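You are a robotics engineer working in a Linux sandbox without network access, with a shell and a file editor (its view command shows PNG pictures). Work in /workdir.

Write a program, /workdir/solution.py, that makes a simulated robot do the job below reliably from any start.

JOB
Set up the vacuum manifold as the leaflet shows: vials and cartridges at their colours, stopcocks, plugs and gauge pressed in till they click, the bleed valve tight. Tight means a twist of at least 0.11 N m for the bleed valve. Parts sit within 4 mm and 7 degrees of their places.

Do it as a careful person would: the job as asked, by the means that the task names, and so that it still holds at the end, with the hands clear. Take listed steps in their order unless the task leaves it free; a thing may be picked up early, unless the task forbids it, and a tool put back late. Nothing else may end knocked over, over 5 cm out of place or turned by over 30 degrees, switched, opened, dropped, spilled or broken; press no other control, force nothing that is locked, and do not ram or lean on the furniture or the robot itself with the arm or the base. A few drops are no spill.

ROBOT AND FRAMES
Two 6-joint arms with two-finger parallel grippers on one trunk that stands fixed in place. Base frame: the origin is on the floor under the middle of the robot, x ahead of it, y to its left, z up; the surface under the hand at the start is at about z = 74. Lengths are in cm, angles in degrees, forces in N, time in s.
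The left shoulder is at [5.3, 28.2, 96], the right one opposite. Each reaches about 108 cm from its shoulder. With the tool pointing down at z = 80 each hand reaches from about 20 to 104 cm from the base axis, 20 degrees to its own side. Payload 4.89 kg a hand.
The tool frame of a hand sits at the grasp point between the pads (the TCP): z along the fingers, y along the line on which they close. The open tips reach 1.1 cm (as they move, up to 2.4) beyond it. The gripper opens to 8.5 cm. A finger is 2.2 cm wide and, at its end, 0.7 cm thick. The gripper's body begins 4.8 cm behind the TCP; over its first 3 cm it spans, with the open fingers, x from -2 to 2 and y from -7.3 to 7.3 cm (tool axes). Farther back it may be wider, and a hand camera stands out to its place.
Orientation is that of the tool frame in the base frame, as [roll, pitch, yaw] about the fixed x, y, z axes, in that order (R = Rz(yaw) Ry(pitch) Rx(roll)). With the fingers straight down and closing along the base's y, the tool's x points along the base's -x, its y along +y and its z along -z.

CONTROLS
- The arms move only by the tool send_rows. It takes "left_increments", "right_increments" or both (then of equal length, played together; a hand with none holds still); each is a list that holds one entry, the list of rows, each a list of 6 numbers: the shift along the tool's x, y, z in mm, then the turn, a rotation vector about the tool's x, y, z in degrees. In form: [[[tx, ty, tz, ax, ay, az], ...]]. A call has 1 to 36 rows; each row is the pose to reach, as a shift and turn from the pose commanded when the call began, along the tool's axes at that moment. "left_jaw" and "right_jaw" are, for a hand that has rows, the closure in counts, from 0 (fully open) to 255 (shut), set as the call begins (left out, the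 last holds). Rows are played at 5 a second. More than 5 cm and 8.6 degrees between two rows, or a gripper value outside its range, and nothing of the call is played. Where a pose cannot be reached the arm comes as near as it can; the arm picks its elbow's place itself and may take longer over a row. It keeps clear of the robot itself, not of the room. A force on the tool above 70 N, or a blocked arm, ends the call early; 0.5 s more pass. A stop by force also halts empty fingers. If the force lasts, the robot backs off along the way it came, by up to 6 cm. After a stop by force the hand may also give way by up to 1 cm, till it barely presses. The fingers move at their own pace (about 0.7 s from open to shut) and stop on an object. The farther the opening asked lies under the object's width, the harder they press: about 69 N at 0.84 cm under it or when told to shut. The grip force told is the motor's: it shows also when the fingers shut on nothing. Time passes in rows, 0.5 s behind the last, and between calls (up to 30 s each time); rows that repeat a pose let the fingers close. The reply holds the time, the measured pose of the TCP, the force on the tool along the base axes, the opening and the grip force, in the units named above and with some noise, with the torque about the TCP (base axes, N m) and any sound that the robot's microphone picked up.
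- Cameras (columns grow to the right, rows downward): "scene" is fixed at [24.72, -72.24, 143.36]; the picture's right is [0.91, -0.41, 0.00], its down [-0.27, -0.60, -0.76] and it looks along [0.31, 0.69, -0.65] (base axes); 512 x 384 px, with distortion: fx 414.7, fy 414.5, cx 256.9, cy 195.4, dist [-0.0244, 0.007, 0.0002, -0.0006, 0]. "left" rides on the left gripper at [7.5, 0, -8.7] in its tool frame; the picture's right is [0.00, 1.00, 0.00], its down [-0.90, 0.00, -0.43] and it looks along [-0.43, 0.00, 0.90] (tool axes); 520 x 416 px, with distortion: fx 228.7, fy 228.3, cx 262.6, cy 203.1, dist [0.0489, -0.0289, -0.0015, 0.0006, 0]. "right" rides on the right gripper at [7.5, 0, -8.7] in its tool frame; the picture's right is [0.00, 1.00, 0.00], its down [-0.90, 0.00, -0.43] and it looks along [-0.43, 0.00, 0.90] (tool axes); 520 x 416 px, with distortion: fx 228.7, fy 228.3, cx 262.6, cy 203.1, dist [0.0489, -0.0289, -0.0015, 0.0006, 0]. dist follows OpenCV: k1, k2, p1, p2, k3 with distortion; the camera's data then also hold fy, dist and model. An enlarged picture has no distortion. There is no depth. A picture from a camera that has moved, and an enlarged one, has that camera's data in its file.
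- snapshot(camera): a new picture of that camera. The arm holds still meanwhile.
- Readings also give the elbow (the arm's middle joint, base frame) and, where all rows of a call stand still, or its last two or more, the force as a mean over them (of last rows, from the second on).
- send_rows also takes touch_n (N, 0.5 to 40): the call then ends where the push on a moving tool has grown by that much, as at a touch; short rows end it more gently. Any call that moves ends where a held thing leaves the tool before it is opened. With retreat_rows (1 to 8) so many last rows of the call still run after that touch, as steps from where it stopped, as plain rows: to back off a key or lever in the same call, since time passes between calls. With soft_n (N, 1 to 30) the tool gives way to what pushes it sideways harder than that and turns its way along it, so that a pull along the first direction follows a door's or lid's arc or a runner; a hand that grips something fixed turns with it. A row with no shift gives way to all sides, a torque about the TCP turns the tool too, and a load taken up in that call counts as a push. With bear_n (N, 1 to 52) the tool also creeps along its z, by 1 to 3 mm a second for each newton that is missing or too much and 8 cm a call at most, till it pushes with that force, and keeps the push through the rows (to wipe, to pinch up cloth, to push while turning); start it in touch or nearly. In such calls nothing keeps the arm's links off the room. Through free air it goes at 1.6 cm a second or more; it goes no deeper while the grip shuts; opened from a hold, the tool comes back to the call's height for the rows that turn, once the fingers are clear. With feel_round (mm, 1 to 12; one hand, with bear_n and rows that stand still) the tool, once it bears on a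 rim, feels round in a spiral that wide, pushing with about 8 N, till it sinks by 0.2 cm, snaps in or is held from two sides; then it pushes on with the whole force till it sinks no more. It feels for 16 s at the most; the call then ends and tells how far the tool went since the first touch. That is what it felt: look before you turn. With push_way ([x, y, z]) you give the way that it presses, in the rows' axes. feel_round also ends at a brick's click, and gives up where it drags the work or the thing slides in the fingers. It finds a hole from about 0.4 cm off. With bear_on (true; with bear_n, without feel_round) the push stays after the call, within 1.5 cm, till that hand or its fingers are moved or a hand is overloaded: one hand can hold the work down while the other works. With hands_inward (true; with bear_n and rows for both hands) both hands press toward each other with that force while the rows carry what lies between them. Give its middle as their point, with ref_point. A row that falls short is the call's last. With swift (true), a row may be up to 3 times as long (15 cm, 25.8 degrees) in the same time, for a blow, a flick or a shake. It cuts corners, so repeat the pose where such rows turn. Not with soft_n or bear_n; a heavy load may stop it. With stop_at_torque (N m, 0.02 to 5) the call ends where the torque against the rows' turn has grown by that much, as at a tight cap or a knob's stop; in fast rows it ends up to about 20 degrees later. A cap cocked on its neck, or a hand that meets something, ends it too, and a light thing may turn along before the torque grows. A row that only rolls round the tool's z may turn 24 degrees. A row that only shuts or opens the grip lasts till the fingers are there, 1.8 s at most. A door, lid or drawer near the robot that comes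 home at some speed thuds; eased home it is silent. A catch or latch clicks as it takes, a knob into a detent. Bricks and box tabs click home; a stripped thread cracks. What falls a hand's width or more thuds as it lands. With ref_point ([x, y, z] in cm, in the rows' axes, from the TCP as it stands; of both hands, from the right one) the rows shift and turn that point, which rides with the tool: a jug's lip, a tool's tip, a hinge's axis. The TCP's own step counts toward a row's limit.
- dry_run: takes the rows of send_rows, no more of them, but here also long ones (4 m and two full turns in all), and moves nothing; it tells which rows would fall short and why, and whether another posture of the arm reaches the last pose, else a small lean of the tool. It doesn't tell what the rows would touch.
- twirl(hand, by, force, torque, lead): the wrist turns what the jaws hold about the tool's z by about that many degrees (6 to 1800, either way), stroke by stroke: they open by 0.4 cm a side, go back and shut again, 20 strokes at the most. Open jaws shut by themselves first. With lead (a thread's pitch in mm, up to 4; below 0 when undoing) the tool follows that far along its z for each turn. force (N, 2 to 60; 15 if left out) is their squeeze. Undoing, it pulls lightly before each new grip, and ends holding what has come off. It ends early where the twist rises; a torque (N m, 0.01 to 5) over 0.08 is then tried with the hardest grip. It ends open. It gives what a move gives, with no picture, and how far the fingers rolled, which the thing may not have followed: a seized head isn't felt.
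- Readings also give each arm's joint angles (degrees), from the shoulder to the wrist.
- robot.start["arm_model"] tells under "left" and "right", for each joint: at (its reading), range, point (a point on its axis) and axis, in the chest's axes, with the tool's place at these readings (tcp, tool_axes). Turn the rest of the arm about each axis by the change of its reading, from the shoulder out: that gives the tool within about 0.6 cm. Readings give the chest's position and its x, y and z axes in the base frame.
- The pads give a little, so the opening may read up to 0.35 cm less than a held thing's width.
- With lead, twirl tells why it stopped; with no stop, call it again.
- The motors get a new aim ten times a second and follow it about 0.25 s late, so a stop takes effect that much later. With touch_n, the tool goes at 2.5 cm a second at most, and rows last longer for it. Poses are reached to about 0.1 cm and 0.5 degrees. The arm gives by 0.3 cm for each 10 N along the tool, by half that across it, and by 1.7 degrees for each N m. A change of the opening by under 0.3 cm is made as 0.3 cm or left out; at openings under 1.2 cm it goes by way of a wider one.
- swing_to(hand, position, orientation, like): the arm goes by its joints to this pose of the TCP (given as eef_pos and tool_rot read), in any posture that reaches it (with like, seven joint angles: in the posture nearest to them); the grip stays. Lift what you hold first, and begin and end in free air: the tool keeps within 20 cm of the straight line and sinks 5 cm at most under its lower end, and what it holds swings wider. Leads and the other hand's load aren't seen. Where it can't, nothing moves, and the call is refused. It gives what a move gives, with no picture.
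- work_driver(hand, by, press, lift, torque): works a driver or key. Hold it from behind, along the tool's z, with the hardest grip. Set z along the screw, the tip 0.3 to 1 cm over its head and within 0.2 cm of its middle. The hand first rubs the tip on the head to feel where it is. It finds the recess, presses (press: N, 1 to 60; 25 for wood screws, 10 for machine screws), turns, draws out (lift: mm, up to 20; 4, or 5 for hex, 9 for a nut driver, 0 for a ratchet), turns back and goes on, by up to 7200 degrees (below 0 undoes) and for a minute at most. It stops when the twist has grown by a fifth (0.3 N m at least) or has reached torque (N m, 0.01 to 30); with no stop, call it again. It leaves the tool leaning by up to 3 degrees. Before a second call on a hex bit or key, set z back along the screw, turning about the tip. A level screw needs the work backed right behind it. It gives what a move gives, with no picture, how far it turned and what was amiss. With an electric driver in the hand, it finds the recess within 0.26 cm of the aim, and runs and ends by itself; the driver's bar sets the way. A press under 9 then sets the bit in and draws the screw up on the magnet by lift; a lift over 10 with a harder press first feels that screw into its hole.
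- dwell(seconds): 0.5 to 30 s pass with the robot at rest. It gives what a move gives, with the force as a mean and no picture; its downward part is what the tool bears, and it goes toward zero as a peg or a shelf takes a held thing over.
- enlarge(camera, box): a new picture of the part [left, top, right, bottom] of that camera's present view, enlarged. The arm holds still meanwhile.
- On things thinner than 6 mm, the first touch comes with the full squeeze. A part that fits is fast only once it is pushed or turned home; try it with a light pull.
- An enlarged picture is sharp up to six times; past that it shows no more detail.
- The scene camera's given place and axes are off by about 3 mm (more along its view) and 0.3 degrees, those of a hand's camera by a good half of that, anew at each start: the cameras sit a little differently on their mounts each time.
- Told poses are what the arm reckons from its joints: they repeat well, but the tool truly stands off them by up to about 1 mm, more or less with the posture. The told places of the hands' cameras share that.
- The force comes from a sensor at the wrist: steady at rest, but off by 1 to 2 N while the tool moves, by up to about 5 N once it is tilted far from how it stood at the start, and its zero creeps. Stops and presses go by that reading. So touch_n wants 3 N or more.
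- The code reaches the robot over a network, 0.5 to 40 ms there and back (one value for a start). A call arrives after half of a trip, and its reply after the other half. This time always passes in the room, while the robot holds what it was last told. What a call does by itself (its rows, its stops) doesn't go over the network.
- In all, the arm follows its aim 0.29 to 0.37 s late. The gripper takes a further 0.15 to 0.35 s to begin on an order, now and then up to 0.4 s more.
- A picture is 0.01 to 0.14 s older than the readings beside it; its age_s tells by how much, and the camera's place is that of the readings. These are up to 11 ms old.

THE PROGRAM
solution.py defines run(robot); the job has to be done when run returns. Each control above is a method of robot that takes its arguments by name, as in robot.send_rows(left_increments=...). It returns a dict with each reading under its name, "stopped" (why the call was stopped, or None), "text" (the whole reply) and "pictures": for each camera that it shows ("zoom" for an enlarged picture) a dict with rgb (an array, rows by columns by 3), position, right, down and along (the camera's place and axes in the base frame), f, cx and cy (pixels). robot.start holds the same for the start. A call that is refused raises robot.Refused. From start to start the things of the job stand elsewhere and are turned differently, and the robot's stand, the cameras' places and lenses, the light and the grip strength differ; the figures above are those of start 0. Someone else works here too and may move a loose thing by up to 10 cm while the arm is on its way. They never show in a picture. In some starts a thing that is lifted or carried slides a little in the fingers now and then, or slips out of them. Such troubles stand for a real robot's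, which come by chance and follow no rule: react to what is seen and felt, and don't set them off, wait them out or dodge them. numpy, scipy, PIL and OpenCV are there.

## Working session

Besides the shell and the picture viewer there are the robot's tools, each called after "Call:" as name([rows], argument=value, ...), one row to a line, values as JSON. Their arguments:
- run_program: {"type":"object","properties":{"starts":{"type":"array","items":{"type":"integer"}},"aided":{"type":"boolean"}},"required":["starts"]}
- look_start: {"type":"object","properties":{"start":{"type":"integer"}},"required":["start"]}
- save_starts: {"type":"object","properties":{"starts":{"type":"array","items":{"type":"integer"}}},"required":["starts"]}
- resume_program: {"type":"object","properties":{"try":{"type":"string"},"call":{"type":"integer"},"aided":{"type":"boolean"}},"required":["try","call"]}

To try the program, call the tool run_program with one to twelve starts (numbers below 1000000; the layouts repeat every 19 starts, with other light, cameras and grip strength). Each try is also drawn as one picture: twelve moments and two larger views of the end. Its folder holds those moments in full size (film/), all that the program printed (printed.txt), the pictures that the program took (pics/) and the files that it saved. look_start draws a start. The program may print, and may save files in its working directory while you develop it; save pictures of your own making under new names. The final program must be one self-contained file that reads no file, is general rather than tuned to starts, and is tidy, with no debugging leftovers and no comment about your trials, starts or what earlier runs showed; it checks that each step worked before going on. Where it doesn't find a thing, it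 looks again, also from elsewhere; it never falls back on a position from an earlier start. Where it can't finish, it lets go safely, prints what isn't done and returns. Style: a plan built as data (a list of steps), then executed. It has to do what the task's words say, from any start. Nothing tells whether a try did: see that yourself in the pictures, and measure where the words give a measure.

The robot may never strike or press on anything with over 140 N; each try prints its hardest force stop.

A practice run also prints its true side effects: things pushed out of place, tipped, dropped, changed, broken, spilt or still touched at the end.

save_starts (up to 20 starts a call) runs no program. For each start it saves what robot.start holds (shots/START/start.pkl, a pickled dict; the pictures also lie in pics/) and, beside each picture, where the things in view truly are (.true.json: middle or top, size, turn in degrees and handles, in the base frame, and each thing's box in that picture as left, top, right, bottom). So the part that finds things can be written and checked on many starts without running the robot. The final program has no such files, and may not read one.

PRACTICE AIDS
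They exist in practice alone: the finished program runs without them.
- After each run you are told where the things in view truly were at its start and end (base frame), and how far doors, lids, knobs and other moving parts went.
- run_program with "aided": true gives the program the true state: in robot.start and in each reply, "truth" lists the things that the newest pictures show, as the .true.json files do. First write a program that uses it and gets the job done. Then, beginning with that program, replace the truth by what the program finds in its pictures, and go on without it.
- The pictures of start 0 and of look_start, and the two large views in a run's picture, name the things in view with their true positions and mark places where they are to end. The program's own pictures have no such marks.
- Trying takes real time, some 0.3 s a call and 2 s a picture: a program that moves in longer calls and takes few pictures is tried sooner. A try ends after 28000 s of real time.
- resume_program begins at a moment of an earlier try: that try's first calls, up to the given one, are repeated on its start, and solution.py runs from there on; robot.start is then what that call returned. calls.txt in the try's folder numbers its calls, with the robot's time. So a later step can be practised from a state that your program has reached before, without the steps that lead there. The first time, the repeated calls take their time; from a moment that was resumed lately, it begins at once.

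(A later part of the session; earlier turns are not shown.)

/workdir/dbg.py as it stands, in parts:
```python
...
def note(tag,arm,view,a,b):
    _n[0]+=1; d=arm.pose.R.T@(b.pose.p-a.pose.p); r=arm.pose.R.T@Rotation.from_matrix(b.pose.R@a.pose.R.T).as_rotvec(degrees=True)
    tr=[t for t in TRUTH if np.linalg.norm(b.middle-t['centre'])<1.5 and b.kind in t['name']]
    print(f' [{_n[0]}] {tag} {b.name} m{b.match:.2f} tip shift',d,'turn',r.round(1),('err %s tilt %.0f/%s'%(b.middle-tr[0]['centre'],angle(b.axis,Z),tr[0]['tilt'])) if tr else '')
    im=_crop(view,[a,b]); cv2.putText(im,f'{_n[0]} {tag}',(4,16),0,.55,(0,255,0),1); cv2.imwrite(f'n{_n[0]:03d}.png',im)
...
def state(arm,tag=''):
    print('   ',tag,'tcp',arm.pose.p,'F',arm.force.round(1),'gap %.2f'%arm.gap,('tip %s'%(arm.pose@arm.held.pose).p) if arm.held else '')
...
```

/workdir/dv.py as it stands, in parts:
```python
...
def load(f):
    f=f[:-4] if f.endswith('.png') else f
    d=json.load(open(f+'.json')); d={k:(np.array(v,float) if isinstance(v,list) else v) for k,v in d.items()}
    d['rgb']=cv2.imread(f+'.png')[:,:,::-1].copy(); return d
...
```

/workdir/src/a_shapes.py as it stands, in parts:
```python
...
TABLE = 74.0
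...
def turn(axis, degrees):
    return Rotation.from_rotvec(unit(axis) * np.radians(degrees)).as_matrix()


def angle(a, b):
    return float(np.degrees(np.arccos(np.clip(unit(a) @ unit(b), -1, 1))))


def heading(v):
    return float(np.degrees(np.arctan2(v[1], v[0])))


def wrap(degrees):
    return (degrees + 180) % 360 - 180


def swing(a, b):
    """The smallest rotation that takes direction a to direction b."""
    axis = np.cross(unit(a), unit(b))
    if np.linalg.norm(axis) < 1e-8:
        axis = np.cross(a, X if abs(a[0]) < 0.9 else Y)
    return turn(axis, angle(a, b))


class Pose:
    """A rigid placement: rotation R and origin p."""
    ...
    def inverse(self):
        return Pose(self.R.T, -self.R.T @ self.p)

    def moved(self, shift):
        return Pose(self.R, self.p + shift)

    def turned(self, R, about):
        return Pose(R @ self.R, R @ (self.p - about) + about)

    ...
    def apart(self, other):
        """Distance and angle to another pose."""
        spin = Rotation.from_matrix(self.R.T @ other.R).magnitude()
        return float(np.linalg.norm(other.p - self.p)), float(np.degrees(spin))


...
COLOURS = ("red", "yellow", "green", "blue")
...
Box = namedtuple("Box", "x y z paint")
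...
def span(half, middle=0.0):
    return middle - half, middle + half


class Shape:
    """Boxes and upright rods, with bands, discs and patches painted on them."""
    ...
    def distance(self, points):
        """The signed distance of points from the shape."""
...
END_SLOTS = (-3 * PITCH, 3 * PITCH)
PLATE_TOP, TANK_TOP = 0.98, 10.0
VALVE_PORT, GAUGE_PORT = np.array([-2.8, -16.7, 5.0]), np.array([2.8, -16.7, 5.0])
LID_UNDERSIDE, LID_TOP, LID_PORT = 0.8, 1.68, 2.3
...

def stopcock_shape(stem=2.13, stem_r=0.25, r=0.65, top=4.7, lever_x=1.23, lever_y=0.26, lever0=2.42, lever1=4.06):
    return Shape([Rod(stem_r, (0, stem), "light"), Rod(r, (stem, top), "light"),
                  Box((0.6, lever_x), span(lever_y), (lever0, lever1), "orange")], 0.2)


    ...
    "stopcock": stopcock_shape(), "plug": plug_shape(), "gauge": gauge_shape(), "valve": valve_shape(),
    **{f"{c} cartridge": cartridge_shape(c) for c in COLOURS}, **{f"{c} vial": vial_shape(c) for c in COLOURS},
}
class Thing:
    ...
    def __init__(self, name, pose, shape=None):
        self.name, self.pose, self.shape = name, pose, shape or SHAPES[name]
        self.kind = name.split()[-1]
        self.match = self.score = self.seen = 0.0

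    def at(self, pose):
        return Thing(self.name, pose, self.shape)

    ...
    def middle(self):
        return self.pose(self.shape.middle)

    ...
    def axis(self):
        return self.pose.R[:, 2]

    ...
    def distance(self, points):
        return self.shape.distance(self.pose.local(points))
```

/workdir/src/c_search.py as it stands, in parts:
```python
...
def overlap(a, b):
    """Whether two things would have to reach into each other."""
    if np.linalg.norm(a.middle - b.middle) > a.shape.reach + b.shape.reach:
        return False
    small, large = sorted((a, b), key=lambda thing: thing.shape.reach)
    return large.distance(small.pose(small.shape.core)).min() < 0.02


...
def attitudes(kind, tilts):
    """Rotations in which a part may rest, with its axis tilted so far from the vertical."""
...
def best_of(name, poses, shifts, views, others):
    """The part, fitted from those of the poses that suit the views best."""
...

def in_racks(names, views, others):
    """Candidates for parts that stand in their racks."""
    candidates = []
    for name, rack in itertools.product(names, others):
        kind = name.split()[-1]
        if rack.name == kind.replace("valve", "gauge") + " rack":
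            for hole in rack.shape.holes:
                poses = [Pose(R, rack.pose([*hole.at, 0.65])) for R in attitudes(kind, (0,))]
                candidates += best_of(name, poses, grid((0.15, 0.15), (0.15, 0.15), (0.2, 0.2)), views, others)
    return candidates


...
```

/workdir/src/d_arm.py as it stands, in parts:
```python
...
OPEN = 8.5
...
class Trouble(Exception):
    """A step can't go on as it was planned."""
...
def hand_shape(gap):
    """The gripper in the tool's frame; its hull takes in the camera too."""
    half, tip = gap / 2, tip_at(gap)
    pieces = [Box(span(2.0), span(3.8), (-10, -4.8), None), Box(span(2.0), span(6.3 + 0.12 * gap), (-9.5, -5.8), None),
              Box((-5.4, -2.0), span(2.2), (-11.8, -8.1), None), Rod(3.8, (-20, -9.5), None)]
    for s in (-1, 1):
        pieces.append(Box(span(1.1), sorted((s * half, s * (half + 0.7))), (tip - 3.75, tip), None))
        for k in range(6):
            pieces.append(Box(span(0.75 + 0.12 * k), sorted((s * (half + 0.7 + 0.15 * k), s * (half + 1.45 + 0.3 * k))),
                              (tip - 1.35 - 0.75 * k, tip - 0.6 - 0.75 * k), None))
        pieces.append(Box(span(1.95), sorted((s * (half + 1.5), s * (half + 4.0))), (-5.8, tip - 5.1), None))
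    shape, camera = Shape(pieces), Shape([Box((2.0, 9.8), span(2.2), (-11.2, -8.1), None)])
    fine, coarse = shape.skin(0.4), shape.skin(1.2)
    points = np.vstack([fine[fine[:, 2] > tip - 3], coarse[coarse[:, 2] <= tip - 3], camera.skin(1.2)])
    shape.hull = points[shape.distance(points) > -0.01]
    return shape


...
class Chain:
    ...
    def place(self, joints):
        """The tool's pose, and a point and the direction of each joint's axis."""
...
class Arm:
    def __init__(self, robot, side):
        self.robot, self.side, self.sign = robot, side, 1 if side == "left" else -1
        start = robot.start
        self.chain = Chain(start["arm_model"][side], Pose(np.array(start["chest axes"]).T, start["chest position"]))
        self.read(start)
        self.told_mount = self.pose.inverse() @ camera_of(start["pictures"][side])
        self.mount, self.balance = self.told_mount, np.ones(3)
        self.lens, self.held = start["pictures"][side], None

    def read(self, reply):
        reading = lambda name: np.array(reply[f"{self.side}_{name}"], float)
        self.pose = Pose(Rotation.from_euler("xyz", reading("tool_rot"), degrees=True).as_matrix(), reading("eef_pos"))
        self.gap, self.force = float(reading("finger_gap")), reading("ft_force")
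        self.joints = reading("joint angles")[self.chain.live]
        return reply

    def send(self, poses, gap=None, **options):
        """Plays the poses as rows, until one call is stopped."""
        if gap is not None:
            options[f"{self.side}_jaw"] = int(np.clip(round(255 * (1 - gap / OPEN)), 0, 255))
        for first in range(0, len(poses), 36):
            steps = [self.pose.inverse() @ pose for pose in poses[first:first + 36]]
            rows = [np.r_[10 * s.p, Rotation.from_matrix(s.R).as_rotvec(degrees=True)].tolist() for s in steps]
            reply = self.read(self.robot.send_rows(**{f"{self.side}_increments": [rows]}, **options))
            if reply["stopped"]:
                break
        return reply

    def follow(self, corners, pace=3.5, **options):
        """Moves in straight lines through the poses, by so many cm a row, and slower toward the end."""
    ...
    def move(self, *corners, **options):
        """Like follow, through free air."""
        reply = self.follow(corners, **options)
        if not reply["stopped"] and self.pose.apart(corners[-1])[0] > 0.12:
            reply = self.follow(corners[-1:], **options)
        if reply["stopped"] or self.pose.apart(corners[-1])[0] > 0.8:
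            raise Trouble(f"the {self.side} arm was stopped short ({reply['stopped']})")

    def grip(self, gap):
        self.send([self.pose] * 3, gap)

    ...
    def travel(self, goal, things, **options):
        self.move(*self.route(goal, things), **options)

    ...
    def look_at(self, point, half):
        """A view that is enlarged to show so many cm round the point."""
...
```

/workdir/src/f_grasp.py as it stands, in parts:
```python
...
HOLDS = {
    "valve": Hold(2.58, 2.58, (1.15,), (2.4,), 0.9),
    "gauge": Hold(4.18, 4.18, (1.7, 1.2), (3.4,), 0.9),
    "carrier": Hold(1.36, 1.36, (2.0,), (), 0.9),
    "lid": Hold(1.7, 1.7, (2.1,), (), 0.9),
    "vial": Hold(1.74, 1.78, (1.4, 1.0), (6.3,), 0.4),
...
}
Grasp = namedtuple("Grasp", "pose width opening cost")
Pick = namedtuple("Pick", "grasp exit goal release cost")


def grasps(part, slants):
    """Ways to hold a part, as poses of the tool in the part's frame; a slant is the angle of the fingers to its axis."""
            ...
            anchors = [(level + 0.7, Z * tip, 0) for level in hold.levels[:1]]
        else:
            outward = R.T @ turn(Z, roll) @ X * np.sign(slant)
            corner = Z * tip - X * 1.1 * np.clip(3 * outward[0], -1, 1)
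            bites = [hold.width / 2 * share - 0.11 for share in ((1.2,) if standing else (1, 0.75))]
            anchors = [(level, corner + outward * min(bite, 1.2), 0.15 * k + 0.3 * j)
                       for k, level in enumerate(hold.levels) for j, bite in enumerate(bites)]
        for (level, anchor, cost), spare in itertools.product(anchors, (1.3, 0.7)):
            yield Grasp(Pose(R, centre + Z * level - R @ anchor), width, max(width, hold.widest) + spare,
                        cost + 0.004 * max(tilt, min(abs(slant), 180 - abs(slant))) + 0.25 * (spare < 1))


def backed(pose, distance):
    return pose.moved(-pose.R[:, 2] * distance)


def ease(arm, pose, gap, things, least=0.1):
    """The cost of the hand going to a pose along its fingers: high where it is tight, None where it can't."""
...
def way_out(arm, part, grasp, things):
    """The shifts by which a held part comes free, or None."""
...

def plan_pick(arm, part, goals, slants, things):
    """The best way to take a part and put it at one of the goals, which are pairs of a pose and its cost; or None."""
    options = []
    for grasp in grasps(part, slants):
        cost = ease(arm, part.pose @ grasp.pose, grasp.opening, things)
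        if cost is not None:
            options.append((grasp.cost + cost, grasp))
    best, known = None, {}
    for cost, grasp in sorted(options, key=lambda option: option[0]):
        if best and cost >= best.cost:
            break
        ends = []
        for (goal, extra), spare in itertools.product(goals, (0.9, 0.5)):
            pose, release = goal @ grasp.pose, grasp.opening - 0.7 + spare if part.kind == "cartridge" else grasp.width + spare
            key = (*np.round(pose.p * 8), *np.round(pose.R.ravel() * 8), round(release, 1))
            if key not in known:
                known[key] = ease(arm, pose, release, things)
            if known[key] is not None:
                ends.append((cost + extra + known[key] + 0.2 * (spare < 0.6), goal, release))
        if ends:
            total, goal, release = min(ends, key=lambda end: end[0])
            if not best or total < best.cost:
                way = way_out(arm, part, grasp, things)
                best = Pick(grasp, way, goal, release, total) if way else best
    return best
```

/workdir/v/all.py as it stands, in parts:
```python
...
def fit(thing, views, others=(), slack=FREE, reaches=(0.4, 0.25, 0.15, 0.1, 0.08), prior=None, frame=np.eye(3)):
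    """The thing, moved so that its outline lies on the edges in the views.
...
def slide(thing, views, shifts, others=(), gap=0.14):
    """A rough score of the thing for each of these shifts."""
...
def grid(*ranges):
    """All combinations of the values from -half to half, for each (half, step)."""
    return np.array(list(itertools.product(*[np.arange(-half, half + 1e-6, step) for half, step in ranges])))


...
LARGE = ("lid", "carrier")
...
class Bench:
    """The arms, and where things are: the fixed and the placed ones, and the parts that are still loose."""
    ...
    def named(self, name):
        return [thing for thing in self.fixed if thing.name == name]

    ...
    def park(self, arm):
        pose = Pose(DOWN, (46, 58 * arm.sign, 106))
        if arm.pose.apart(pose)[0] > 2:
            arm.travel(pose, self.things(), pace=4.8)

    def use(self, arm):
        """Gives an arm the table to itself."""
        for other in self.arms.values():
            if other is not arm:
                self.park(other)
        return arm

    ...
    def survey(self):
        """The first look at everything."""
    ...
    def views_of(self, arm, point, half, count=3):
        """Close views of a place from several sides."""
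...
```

View /workdir/v/a.png

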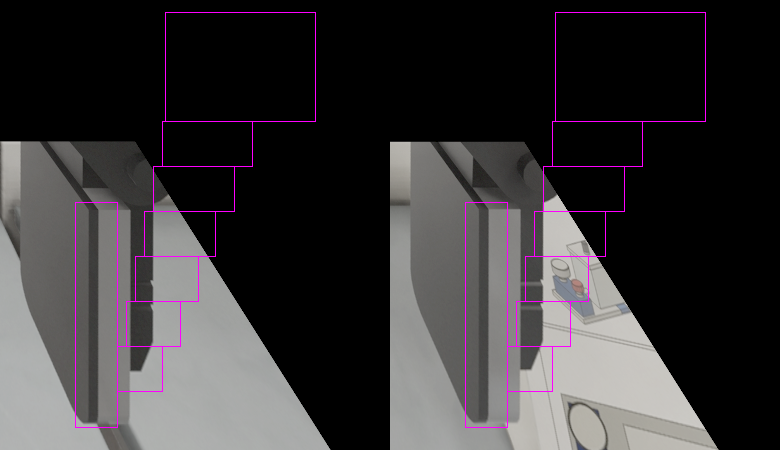

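```bash
cd /workdir && python3 - <<'E'
import re
p='src/d_arm.py'; s=open(p).read()
old=s[s.index("        pieces.append(Box(span(1.1), sorted((s * half"):s.index("    shape, camera = Shape(pieces)")]
new='''        for wide, inner, outer, back, front in ((1.1, 0, 0.7, 3.75, 0), (0.75, 0.7, 1.4, 3.75, 0.8), (1.4, 0.3, 2.1, 4.4, 3.5),
                                                (1.6, 0.8, 3.2, 5.1, 4.4), (1.95, 1.5, 4.0, tip + 5.8, 5.1)):
            pieces.append(Box(span(wide), sorted((s * (half + inner), s * (half + outer))), (tip - back, tip - front), None))
'''
s=s.replace(old,new)
s=s.replace('''        self.gap, self.force = float(reading("finger_gap")), reading("ft_force")
''','''        self.gap, self.squeeze = float(reading("finger_gap")), float(reading("grasp_force"))
        self.force, self.torque = reading("ft_force"), reading("wrist_torque")
''')
s=s.replace('''        self.joints = reading("joint angles")[self.chain.live]
        return reply
''','''        self.joints = reading("joint angles")[self.chain.live]
        self.heard += [reply["heard"]] if reply.get("heard") else []
        return reply
''')
s=s.replace('''        self.read(start)
        self.told_mount''','''        self.heard = []
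        self.read(start)
        self.told_mount''')
s=s.replace('''            if reply["stopped"]:
                break
        return reply
''','''            if self.held and (self.squeeze < 5 or self.gap < 0.6):
                name, self.held = self.held.name, None
                raise Trouble(f"the {name} slipped out of the fingers")
            if reply["stopped"]:
                break
        return reply
''')
open(p,'w').write(s)

p='src/f_grasp.py'; s=open(p).read()
i=s.index("def plan_pick(")
s=s[:i]+'''def ways_to_take(arm, part, slants, things):
    """The grasps that the arm can make where the part is, with their whole cost, the best first."""
    costs = [(ease(arm, part.pose @ grasp.pose, grasp.opening, things), grasp) for grasp in grasps(part, slants)]
    return sorted((grasp._replace(cost=grasp.cost + cost) for cost, grasp in costs if cost is not None), key=lambda g: g.cost)


def best_goal(arm, grasp, goals, things, known):
    """The cost, the goal and the opening to let go with, for the goal that suits a grasp best; or None."""
    ends = []
    for goal, spare in itertools.product(goals, (0.5, 0)):
        pose, release = goal.pose @ grasp.pose, grasp.widest + 0.45 + spare
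        key = (*np.round(pose.p * 8), *np.round(pose.R.ravel() * 8), round(release, 1))
        if key not in known:
            known[key] = ease(arm, pose, release, things)
        if known[key] is not None:
            lean = angle(pose.R[:, 2], -Z)
            ends.append((goal.cost + known[key] + 0.2 * (not spare) + 0.005 * max(lean - 45, 0), goal, release))
    return min(ends, key=lambda end: end[0], default=None)


def plan_pick(arm, part, options, goals, things):
    """The best way to take a part with one of the grasps and to put it at one of the goals; or None."""
    best, known = None, {}
    for grasp in options:
        if best and grasp.cost >= best.cost - 0.05:
            break
        end = best_goal(arm, grasp, goals, things, known)
        if end and (not best or grasp.cost + end[0] < best.cost):
            way = way_out(arm, part, grasp, things)
            best = Pick(arm, part, grasp, way, end[1], end[2], grasp.cost + end[0]) if way else best
    return best
'''
s=s.replace('''Grasp = namedtuple("Grasp", "pose width opening cost")
Pick = namedtuple("Pick", "grasp exit goal release cost")
''','''Grasp = namedtuple("Grasp", "pose width widest opening cost")
# entry: how far above the goal the part meets what takes it; label: its name once it is there for good.
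Goal = namedtuple("Goal", "pose entry label cost", defaults=(None, 0.0))
Pick = namedtuple("Pick", "arm part grasp exit goal release cost")
''')
s=s.replace('''            yield Grasp(Pose(R, centre + Z * level - R @ anchor), width, max(width, hold.widest) + spare,
''','''            widest = max(width, hold.widest)
            yield Grasp(Pose(R, centre + Z * level - R @ anchor), width, widest, widest + spare,
''')
open(p,'w').write(s)
E
cat > src/g_moves.py <<'E'


# --------------------------------------------------------- choosing a move

ANY_TURN = range(0, 360, 15)
SLANTS = (0, *(sign * slant for slant in (30, 42, 54, 66, 78, 90, 110, 130) for sign in (1, -1)), 180)


def seat_goals(bench, step):
    """The places of a step that are still free, with each turn that the part may have there."""
    base = bench.named(step.base)[0].pose
    return [Goal(base @ Pose(turn(Z, yaw), seat), step.entry, label)
            for label, seat in step.seats.items() if not bench.named(label) for yaw in step.turns]


def rack_goals(bench, part):
    """The free holes of the part's own rack."""
    goals = []
    for rack in bench.named(rack_of(part.name)):
        for hole in rack.shape.holes:
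            foot = rack.pose([*hole.at, rack_floor(part.name)])
            if not any(overlap(part.at(Pose(p=foot)), other) for other in bench.loose):
                goals += [Goal(Pose(turn(Z, yaw), foot), hole.z - rack_floor(part.name)) for yaw in ANY_TURN]
    return goals


def clear_spots(bench, arm, part):
    """Places on the table with room around them, the roomiest and nearest first."""
    things = bench.things(part)
    places = np.array([[x, y * arm.sign, TABLE + 1.5] for x in range(36, 84, 3) for y in range(-6, 52, 3)], float)
    places = places[[cv2.pointPolygonTest(bench.area, tuple(place[:2]), True) > 2 for place in places]]
    room = np.min([thing.distance(places) for thing in things], axis=0)
    worth = np.minimum(room, 9) - 0.04 * np.linalg.norm(places - part.middle, axis=1)
    spots = []
    for k in np.argsort(-worth):
        if room[k] > part.shape.reach + 1 and all(np.linalg.norm(places[k] - spot) > 8 for spot in spots):
            spots.append(places[k])
    return spots[:3]


def lying_goals(part, spot, yaw):
    """The part on its side at a spot, its head toward yaw: as it is rolled now, and rolled otherwise."""
    level = part.axis * [1, 1, 0] if abs(part.axis[2]) < 0.999 else X
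    R = turn(Z, yaw - heading(level)) @ swing(part.axis, level) @ part.pose.R
    goals = []
    for roll in ANY_TURN:
        pose = Pose(R @ turn(Z, roll), spot - R @ (Z * part.shape.middle))
        goals.append(Goal(pose.moved(Z * (TABLE - pose(part.shape.hull)[:, 2].min())), 0.0, cost=0.004 * abs(wrap(roll))))
    return goals


def straight_move(bench, arm, part, step, things):
    """A way to bring the part to its place with one grasp, or None."""
    return plan_pick(arm, part, ways_to_take(arm, part, step.slants, things), seat_goals(bench, step), things)


def detour(bench, arm, part, step):
    """A way to stand the part in its rack, or to lay it down elsewhere, so that it can be grasped better; or None."""
    things = bench.things(part)
    options = ways_to_take(arm, part, SLANTS, things)
    if not options or part.name in LARGE:
        return None
    racked = rack_goals(bench, part)
    if step.slants == (0,) and (pick := plan_pick(arm, part, options, racked, things)):
        return pick
    for spot in clear_spots(bench, arm, part):
        for yaw in (135, 180, 90, -135, 45, -90, 0, -45):
            goals = lying_goals(part, spot, yaw * arm.sign)
            laid = part.at(goals[0].pose)
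            onward = (plan_pick(arm, laid, ways_to_take(arm, laid, SLANTS, things), racked, things) if step.slants == (0,)
                      else straight_move(bench, arm, laid, step, things))
            if onward and (pick := plan_pick(arm, part, options, goals, things)):
                return pick
    return plan_pick(arm, part, options, racked, things)


def plan_move(bench, step, parts):
    """The next move toward a step: straight to its place, or by a detour, or of a part that is in the way."""
    pairs = [(arm, part) for far in (0, 1) for part in parts for arm in bench.arms_for(part.middle)[far:far + 1]]
    near, far = pairs[:len(parts)], pairs[len(parts):]
    for group in (near, far):
        picks = [pick for arm, part in group if (pick := straight_move(bench, arm, part, step, bench.things(part)))]
        if picks:
            return min(picks, key=lambda pick: pick.cost)
        for arm, part in group:
            if pick := detour(bench, arm, part, step):
                return pick
    for arm, part in near:
        for other in sorted(bench.loose, key=lambda thing: thing.distance(part.middle[None])[0])[1:3]:
            if other.name not in LARGE and np.linalg.norm(other.middle - part.middle) < 8:
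                things = bench.things(other)
                goals = [goal for spot in clear_spots(bench, arm, other)[:1] for yaw in (135, 180, 90)
                         for goal in lying_goals(other, spot, yaw * arm.sign)]
                if pick := plan_pick(arm, other, ways_to_take(arm, other, SLANTS, things), goals, things):
                    return pick
    raise Trouble(f"there is no way to take the {step.part}")
E
rm -f src/g_skills.py
cat > src/h_skills.py <<'E'


# ------------------------------------------------------------------ skills

TIGHT = 0.11


def in_hand(arm):
    return arm.held.at(arm.pose @ arm.held.pose)


def holding(arm, pose):
    """The pose of the tool that puts the held part at this pose."""
    return pose @ arm.held.pose.inverse()


def check_hold(arm):
    """Measures how the held part sits in the fingers, where it may have slid or tipped."""
    held = in_hand(arm)
    view = arm.look_at(held.middle, min(held.shape.reach * 1.2, 9))
    view.blocks.pop()

    def fitted(pose):
        return fit(held.at(pose), [view], (), (0.3, 0.04, 0.3, 0.4, 5, 5), (0.3, 0.2, 0.12, 0.08, 0.05, 0.04), pose, arm.pose.R)

    found = fitted(held.pose)
    shifts = grid((0.8, 0.1), (0, 1), (1.2, 0.1)) @ arm.pose.R.T
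    tipped = [held.at(held.pose.turned(turn(arm.pose.R[:, 1], tip), arm.pose.p + 1.8 * arm.pose.R[:, 2])) for tip in range(-24, 25, 6)]
    scores = np.array([slide(thing, [view], shifts, gap=0.08) for thing in tipped])
    tip, shift = np.unravel_index(scores.argmax(), scores.shape)
    slid = fitted(tipped[tip].pose.moved(shifts[shift]))
    if slid.score > 1.15 * found.score + 0.3:
        found = slid
    note("hold", arm, view, held, found)
    if found.match < 0.25:
        raise Trouble(f"the {held.name} isn't seen in the fingers")
    arm.held = found.at(arm.pose.inverse() @ found.pose)


def take(bench, pick):
    """Picks a part up, after a last look that it is still there."""
    arm, part, grasp = pick.arm, pick.part, pick.grasp
    arm.travel(backed(part.pose @ grasp.pose, 5), bench.things(), gap=grasp.opening)
    view = arm.look_at(part.middle, min(part.shape.reach + 1.5, 9))
    again = fit(part, [view], bench.things(part), (0.3, 0.3, 0.02, 0.2, 0.2, 3), (0.25, 0.15, 0.1, 0.06))
    note("last", arm, view, part, again)
    if again.match < 0.3:
        raise Trouble(f"the {part.name} is no longer where it was")
    part.pose = again.pose
    pose = part.pose @ grasp.pose
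    arm.move(backed(pose, 1.0), pace=1.5)
    arm.follow([pose], pace=0.3, touch_n=8)
    if arm.pose.apart(pose)[0] > 0.4:
        raise Trouble(f"the fingers met something on their way to the {part.name}")
    arm.grip(max(grasp.width - HOLDS[part.kind].squeeze, 0))
    if arm.squeeze < 8 or not -0.55 < arm.gap - grasp.width < 0.5:
        raise Trouble(f"the fingers missed the {part.name}")
    bench.loose.remove(part)
    arm.held = part.at(arm.pose.inverse() @ part.pose)
    arm.move(*[arm.pose.moved(shift) for shift in pick.exit], pace=1.0)


def let_go(arm, opening):
    """Opens the fingers and draws them back; gives the part as it was left."""
    part, arm.held = in_hand(arm), None
    arm.grip(opening)
    arm.move(backed(arm.pose, 1.5), backed(arm.pose, 4), pace=1.0)
    return part


def lower(bench, arm, goal):
    """Carries the held part over its goal and lowers it till it touches; gives the pose that it is to have."""
    arm.travel(holding(arm, goal.pose.moved(Z * (goal.entry + 1.8))), bench.things())
    check_hold(arm)
    pose, part = goal.pose, in_hand(arm)
    if not (goal.label and part.kind in ("stopcock", *LARGE)):
        pose = Pose(swing(part.axis, pose.R[:, 2]) @ part.pose.R, pose.p)
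    arm.move(holding(arm, pose.moved(Z * (goal.entry + 1.4))), holding(arm, pose.moved(Z * (goal.entry + 0.6))), pace=1.0)
    arm.follow([holding(arm, pose.moved(-Z * 0.8))], pace=0.15 if goal.entry < 3 else 0.3, touch_n=4)
    state(arm, "touch %.2f" % proud(arm, pose))
    return pose


def proud(arm, pose):
    """How far the held part stands above this pose."""
    return in_hand(arm).pose.p[2] - pose.p[2]


def push_down(arm, force, rows=5, **options):
    arm.send([arm.pose] * rows, bear_n=force, push_way=(arm.pose.R.T @ -Z).tolist(), **options)
    state(arm, "push %g" % force)


def set_down(bench, arm, goal):
    """Sets the held part down at its goal, feeling for the way in where it lands on a rim."""
    pose = lower(bench, arm, goal)
    if goal.entry and proud(arm, pose) > 0.5 * goal.entry:
        push_down(arm, 8, feel_round=4)
        push_down(arm, 2)
        arm.follow([arm.pose.moved(-Z * (proud(arm, pose) + 0.8))], pace=0.2, touch_n=4)
    if proud(arm, pose) > max(min(0.5 * goal.entry, 1.2), 0.6 * (not goal.entry)):
        raise Trouble(f"the {arm.held.name} doesn't go down to its place")


def press_in(bench, arm, goal):
    """Presses the held part into its port till it clicks."""
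    pose = lower(bench, arm, goal)
    arm.heard.clear()
    push_down(arm, 50, feel_round=4)
    push_down(arm, 2)
    if not arm.heard:
        raise Trouble(f"the {arm.held.name} didn't click in")


def twist(arm, torque):
    """Turns what is between the fingers a little farther, with the hardest grip; tells whether it bears this torque."""
    if arm.joints[-1] > 120:
        arm.move(arm.pose @ Pose(turn(Z, -45)))
    arm.grip(0)
    reply = arm.send([arm.pose @ Pose(turn(Z, roll)) for roll in range(1, 31)], stop_at_torque=torque)
    state(arm, "twist %s" % arm.torque)
    return bool(reply["stopped"])


def screw_in(bench, arm, goal):
    """Starts the held part in its thread and turns it till it is tight."""
    lower(bench, arm, goal)
    push_down(arm, 8, feel_round=3)
    push_down(arm, 3)
    for _ in range(6):
        reply = arm.read(arm.robot.twirl(hand=arm.side, by=1800, force=25, torque=1.5 * TIGHT, lead=0.8))
        state(arm, "twirl")
        part, arm.held = arm.held, None
        tight = twist(arm, 1.2 * TIGHT)
        arm.held = part
        if tight:
            return
    raise Trouble(f"the {arm.held.name} doesn't get tight")
E
cat > src/i_plan.py <<'E'


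# ---------------------------------------------------------------- the plan

# seats: the places on the base, by the name that the part has there; entry: how deep it goes in;
# turns: those it may have about its axis; slants: of the fingers to its axis.
Step = namedtuple("Step", "part base seats entry turns slants skill")


def build_plan(strip):
    """The leaflet's steps, for the places that the colours have on the strip."""
    straight, slanted = (0,), [slant for slant in SLANTS if abs(slant) <= 90]
    colours = sorted(COLOURS, key=strip.get)
    ends = {f"{side} plug": (0, y, LID_PORT - 1.0) for side, y in zip(("right", "left"), END_SLOTS)}
    ports = {f"{c} stopcock": (0, strip[c], LID_PORT - 1.0) for c in colours}
    return [
        Step("valve", "tank", {"valve": VALVE_PORT - Z * 1.0}, 1.0, ANY_TURN, straight, screw_in),
        Step("gauge", "tank", {"gauge": GAUGE_PORT - Z * 1.4}, 1.4, ANY_TURN, slanted, press_in),
        Step("carrier", "tank", {"carrier": Z * PLATE_TOP}, TANK_TOP - PLATE_TOP, (0, 180), straight, set_down),
        *[Step(f"{c} vial", "carrier", {f"{c} vial": (0, strip[c], 0.5)}, TANK_TOP - 1.5, ANY_TURN, straight, set_down) for c in colours],
        Step("lid", "tank", {"lid": Z * (TANK_TOP - 0.72)}, 0.72, (0, 180), straight, set_down),
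        *[Step("plug", "lid", ends, 1.0, ANY_TURN, slanted, press_in) for _ in ends],
        *[Step("stopcock", "lid", ports, 1.0, (180,), slanted, press_in) for _ in ports],
        *[Step(f"{c} cartridge", f"{c} stopcock", {f"{c} cartridge": Z * 3.8}, 0.9, ANY_TURN, slanted, set_down) for c in colours],
    ]


def confirm(bench, arm, part, goal):
    """Looks that a part that was let go sits at its place, and notes it there."""
    views = bench.views_of(arm, part.middle, part.shape.reach + 3, 2, [part])
    seen = fit(part, views, bench.things(), (0.5, 0.5, 0.2, 3, 3, 10))
    note("confirm", arm, views[0], part.at(goal.pose), seen)
    print("     off", seen.pose.p - goal.pose.p, "tilt %.1f yaw %.1f" % (angle(seen.axis, Z), wrap(heading(seen.pose.R[:, 0]) - heading(goal.pose.R[:, 0]))))
    if seen.match < 0.2:
        raise Trouble(f"the {part.name} isn't seen at its place")
    facing = bench.named("tank")[0].pose.R
    if part.name in LARGE and seen.pose.R[:, 0] @ facing[:, 0] < 0:
        seen.pose = seen.pose @ Pose(turn(Z, 180))
    bench.settle(seen, goal.label)


def attempt(bench, step):
    """Makes one move toward a step, and tells whether that finished it."""
    pick = None
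    while pick is None or pick.part.looked_at_by is not pick.arm:
        if pick:
            bench.study(bench.use(pick.arm), pick.part)
        pick = plan_move(bench, step, bench.find(step.part))
    arm = bench.use(pick.arm)
    base = bench.named(step.base)[0]
    if pick.goal.label and base.looked_at_by is not arm:
        before = base.pose
        bench.measure(arm, base, pick.goal.pose.p)
        pick = pick._replace(goal=pick.goal._replace(pose=base.pose @ before.inverse() @ pick.goal.pose))
    describe(pick)
    take(bench, pick)
    (step.skill if pick.goal.label else set_down)(bench, arm, pick.goal)
    part = let_go(arm, pick.release)
    if pick.goal.label:
        confirm(bench, arm, part, pick.goal)
    else:
        bench.loose.append(part)
    return bool(pick.goal.label)


def recover(bench):
    """Frees the hands after trouble: what is still held is put back on the table."""
    for arm in bench.arms.values():
        if arm.held:
            try:
                put_back(bench, arm)
            except (Trouble, bench.robot.Refused) as trouble:
                print(f"  {trouble}")
        elif arm.pose.p[2] < TABLE + 24:
            arm.grip(min(arm.gap + 1, OPEN))
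            arm.follow([backed(arm.pose, 3), backed(arm.pose, 3).moved(3 * Z)], pace=1.0)
    for thing in bench.things():
        thing.looked_at_by = None


def put_back(bench, arm):
    arm.move(arm.pose.moved(Z * 3), pace=1.0)
    part = in_hand(arm)
    grasp = Grasp(arm.held.pose.inverse(), arm.gap, arm.gap + 0.4, None, 0)
    goals = [Goal(bench.taken_from, 3.0)]
    end = best_goal(arm, grasp, goals, bench.things(), {})
    goal, release = end[1:] if end else (goals[0], arm.gap + 1)
    lower(bench, arm, goal)
    bench.loose.append(let_go(arm, release))


def carry_out(bench, step):
    troubles = 0
    for _ in range(12):
        try:
            if attempt(bench, step):
                return True
        except (Trouble, bench.robot.Refused) as trouble:
            print(f"  {trouble}")
            recover(bench)
            troubles += 1
            if troubles == 6:
                break
    return False


def run(robot):
    bench = Bench(robot)
    bench.survey()
    plan = build_plan(bench.strip)
    for number, step in enumerate(plan):
        print(f"Step {number + 1}: {step.part}")
        if not carry_out(bench, step):
            print("Not done:", ", ".join(step.part for step in plan[number:]))
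            break
    for arm in bench.arms.values():
        bench.park(arm)
E
python3 - <<'E'
p='/workdir/src/c_search.py'; s=open(p).read()
old=s[s.index("def in_racks("):s.index("USUAL = ")]
new='''def rack_of(name):
    return name.split()[-1].replace("valve", "gauge") + " rack"


def rack_floor(name):
    """How high above the table the tip of a part is that stands in its rack."""
    return {"valve": 1.0, "gauge": 0.65, "vial": 0.5}.get(name.split()[-1], 0.75)


def in_racks(names, views, others):
    """Candidates for parts that stand in their racks."""
    candidates = []
    for name, rack in itertools.product(names, others):
        if rack.name == rack_of(name):
            for hole in rack.shape.holes:
                poses = [Pose(R, rack.pose([*hole.at, 0.65])) for R in attitudes(name.split()[-1], (0,))]
                candidates += best_of(name, poses, grid((0.15, 0.15), (0.15, 0.15), (0.2, 0.2)), views, others)
    return candidates


'''
s=s.replace(old,new); open(p,'w').write(s)
p='/workdir/src/a_shapes.py'; s=open(p).read()
s=s.replace("        self.match = self.score = self.seen = 0.0\n","        self.match = self.score = self.seen = 0.0\n        self.looked_at_by = None\n"); open(p,'w').write(s)
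E
python3 - <<'E'
import pickle,numpy as np,collections
D=collections.defaultdict(list)
for s in range(19):
    for n,r,p in pickle.load(open(f'/workdir/v/all{s}.pkl','rb')):
        if r[2,2]>0.99: D[n.split()[-1] if 'rack' not in n else n].append(round(p[2]-74,2))
for k,v in D.items(): print(k,sorted(v)[::max(1,len(v)//8)])
E
```

```text
tank [np.float64(-0.22), np.float64(-0.13), np.float64(-0.08), np.float64(-0.05), np.float64(-0.04), np.float64(-0.03), np.float64(-0.02), np.float64(-0.01), np.float64(0.02), np.float64(0.05)]
lid [np.float64(-0.14), np.float64(-0.1), np.float64(-0.09), np.float64(-0.05), np.float64(-0.04), np.float64(-0.02), np.float64(-0.01), np.float64(0.05), np.float64(0.05), np.float64(0.21)]
carrier [np.float64(-0.06), np.float64(-0.05), np.float64(-0.04), np.float64(-0.02), np.float64(-0.01), np.float64(0.01), np.float64(0.06), np.float64(0.06), np.float64(0.12), np.float64(0.14)]
gauge rack [np.float64(-0.07), np.float64(-0.0), np.float64(0.02), np.float64(0.02), np.float64(0.03), np.float64(0.05), np.float64(0.08), np.float64(0.09), np.float64(0.1), np.float64(0.11)]
stopcock rack [np.float64(-0.11), np.float64(-0.03), np.float64(-0.02), np.float64(-0.02), np.float64(0.01), np.float64(0.02), np.float64(0.02), np.float64(0.03), np.float64(0.04), np.float64(0.08)]
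plug rack [np.float64(-0.3), np.float64(-0.21), np.float64(-0.15), np.float64(-0.13), np.float64(-0.09), np.float64(-0.04), np.float64(-0.04), np.float64(0.02), np.float64(0.07)]
cartridge rack [np.float64(-0.19), np.float64(-0.16), np.float64(-0.11), np.float64(-0.09), np.float64(-0.08), np.float64(-0.08), np.float64(-0.06), np.float64(-0.04), np.float64(-0.02), np.float64(0.06)]
vial rack [np.float64(-0.29), np.float64(-0.2), np.float64(-0.18), np.float64(-0.16), np.float64(-0.15), np.float64(-0.14), np.float64(-0.11), np.float64(-0.1), np.float64(-0.07), np.float64(-0.02)]
valve [np.float64(-0.13), np.float64(-0.07), np.float64(-0.04), np.float64(-0.03), np.float64(-0.02), np.float64(0.0), np.float64(0.01), np.float64(0.01), np.float64(0.05)]
gauge [np.float64(-0.22), np.float64(-0.09), np.float64(-0.05), np.float64(-0.02), np.float64(0.0), np.float64(0.01), np.float64(0.02), np.float64(0.04), np.float64(0.07), np.float64(0.08), np.float64(0.21), np.float64(0.23), np.float64(0.75), np.float64(0.75)]
cartridge [np.float64(-0.16), np.float64(-0.07), np.float64(-0.05), np.float64(-0.03), np.float64(0.0), np.float64(0.01), np.float64(0.03), np.float64(0.11), np.float64(0.84)]
vial [np.float64(0.31), np.float64(0.42), np.float64(0.43), np.float64(0.45), np.float64(0.46), np.float64(0.47), np.float64(0.49), np.float64(0.51), np.float64(0.57)]
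stopcock [np.float64(0.81), np.float64(0.83), np.float64(0.88), np.float64(0.89), np.float64(0.9), np.float64(0.9), np.float64(0.93), np.float64(0.94), np.float64(0.94), np.float64(0.96), np.float64(0.96), np.float64(0.96), np.float64(0.99), np.float64(1.01)]
plug [np.float64(-0.13), np.float64(0.58), np.float64(0.66)]
```

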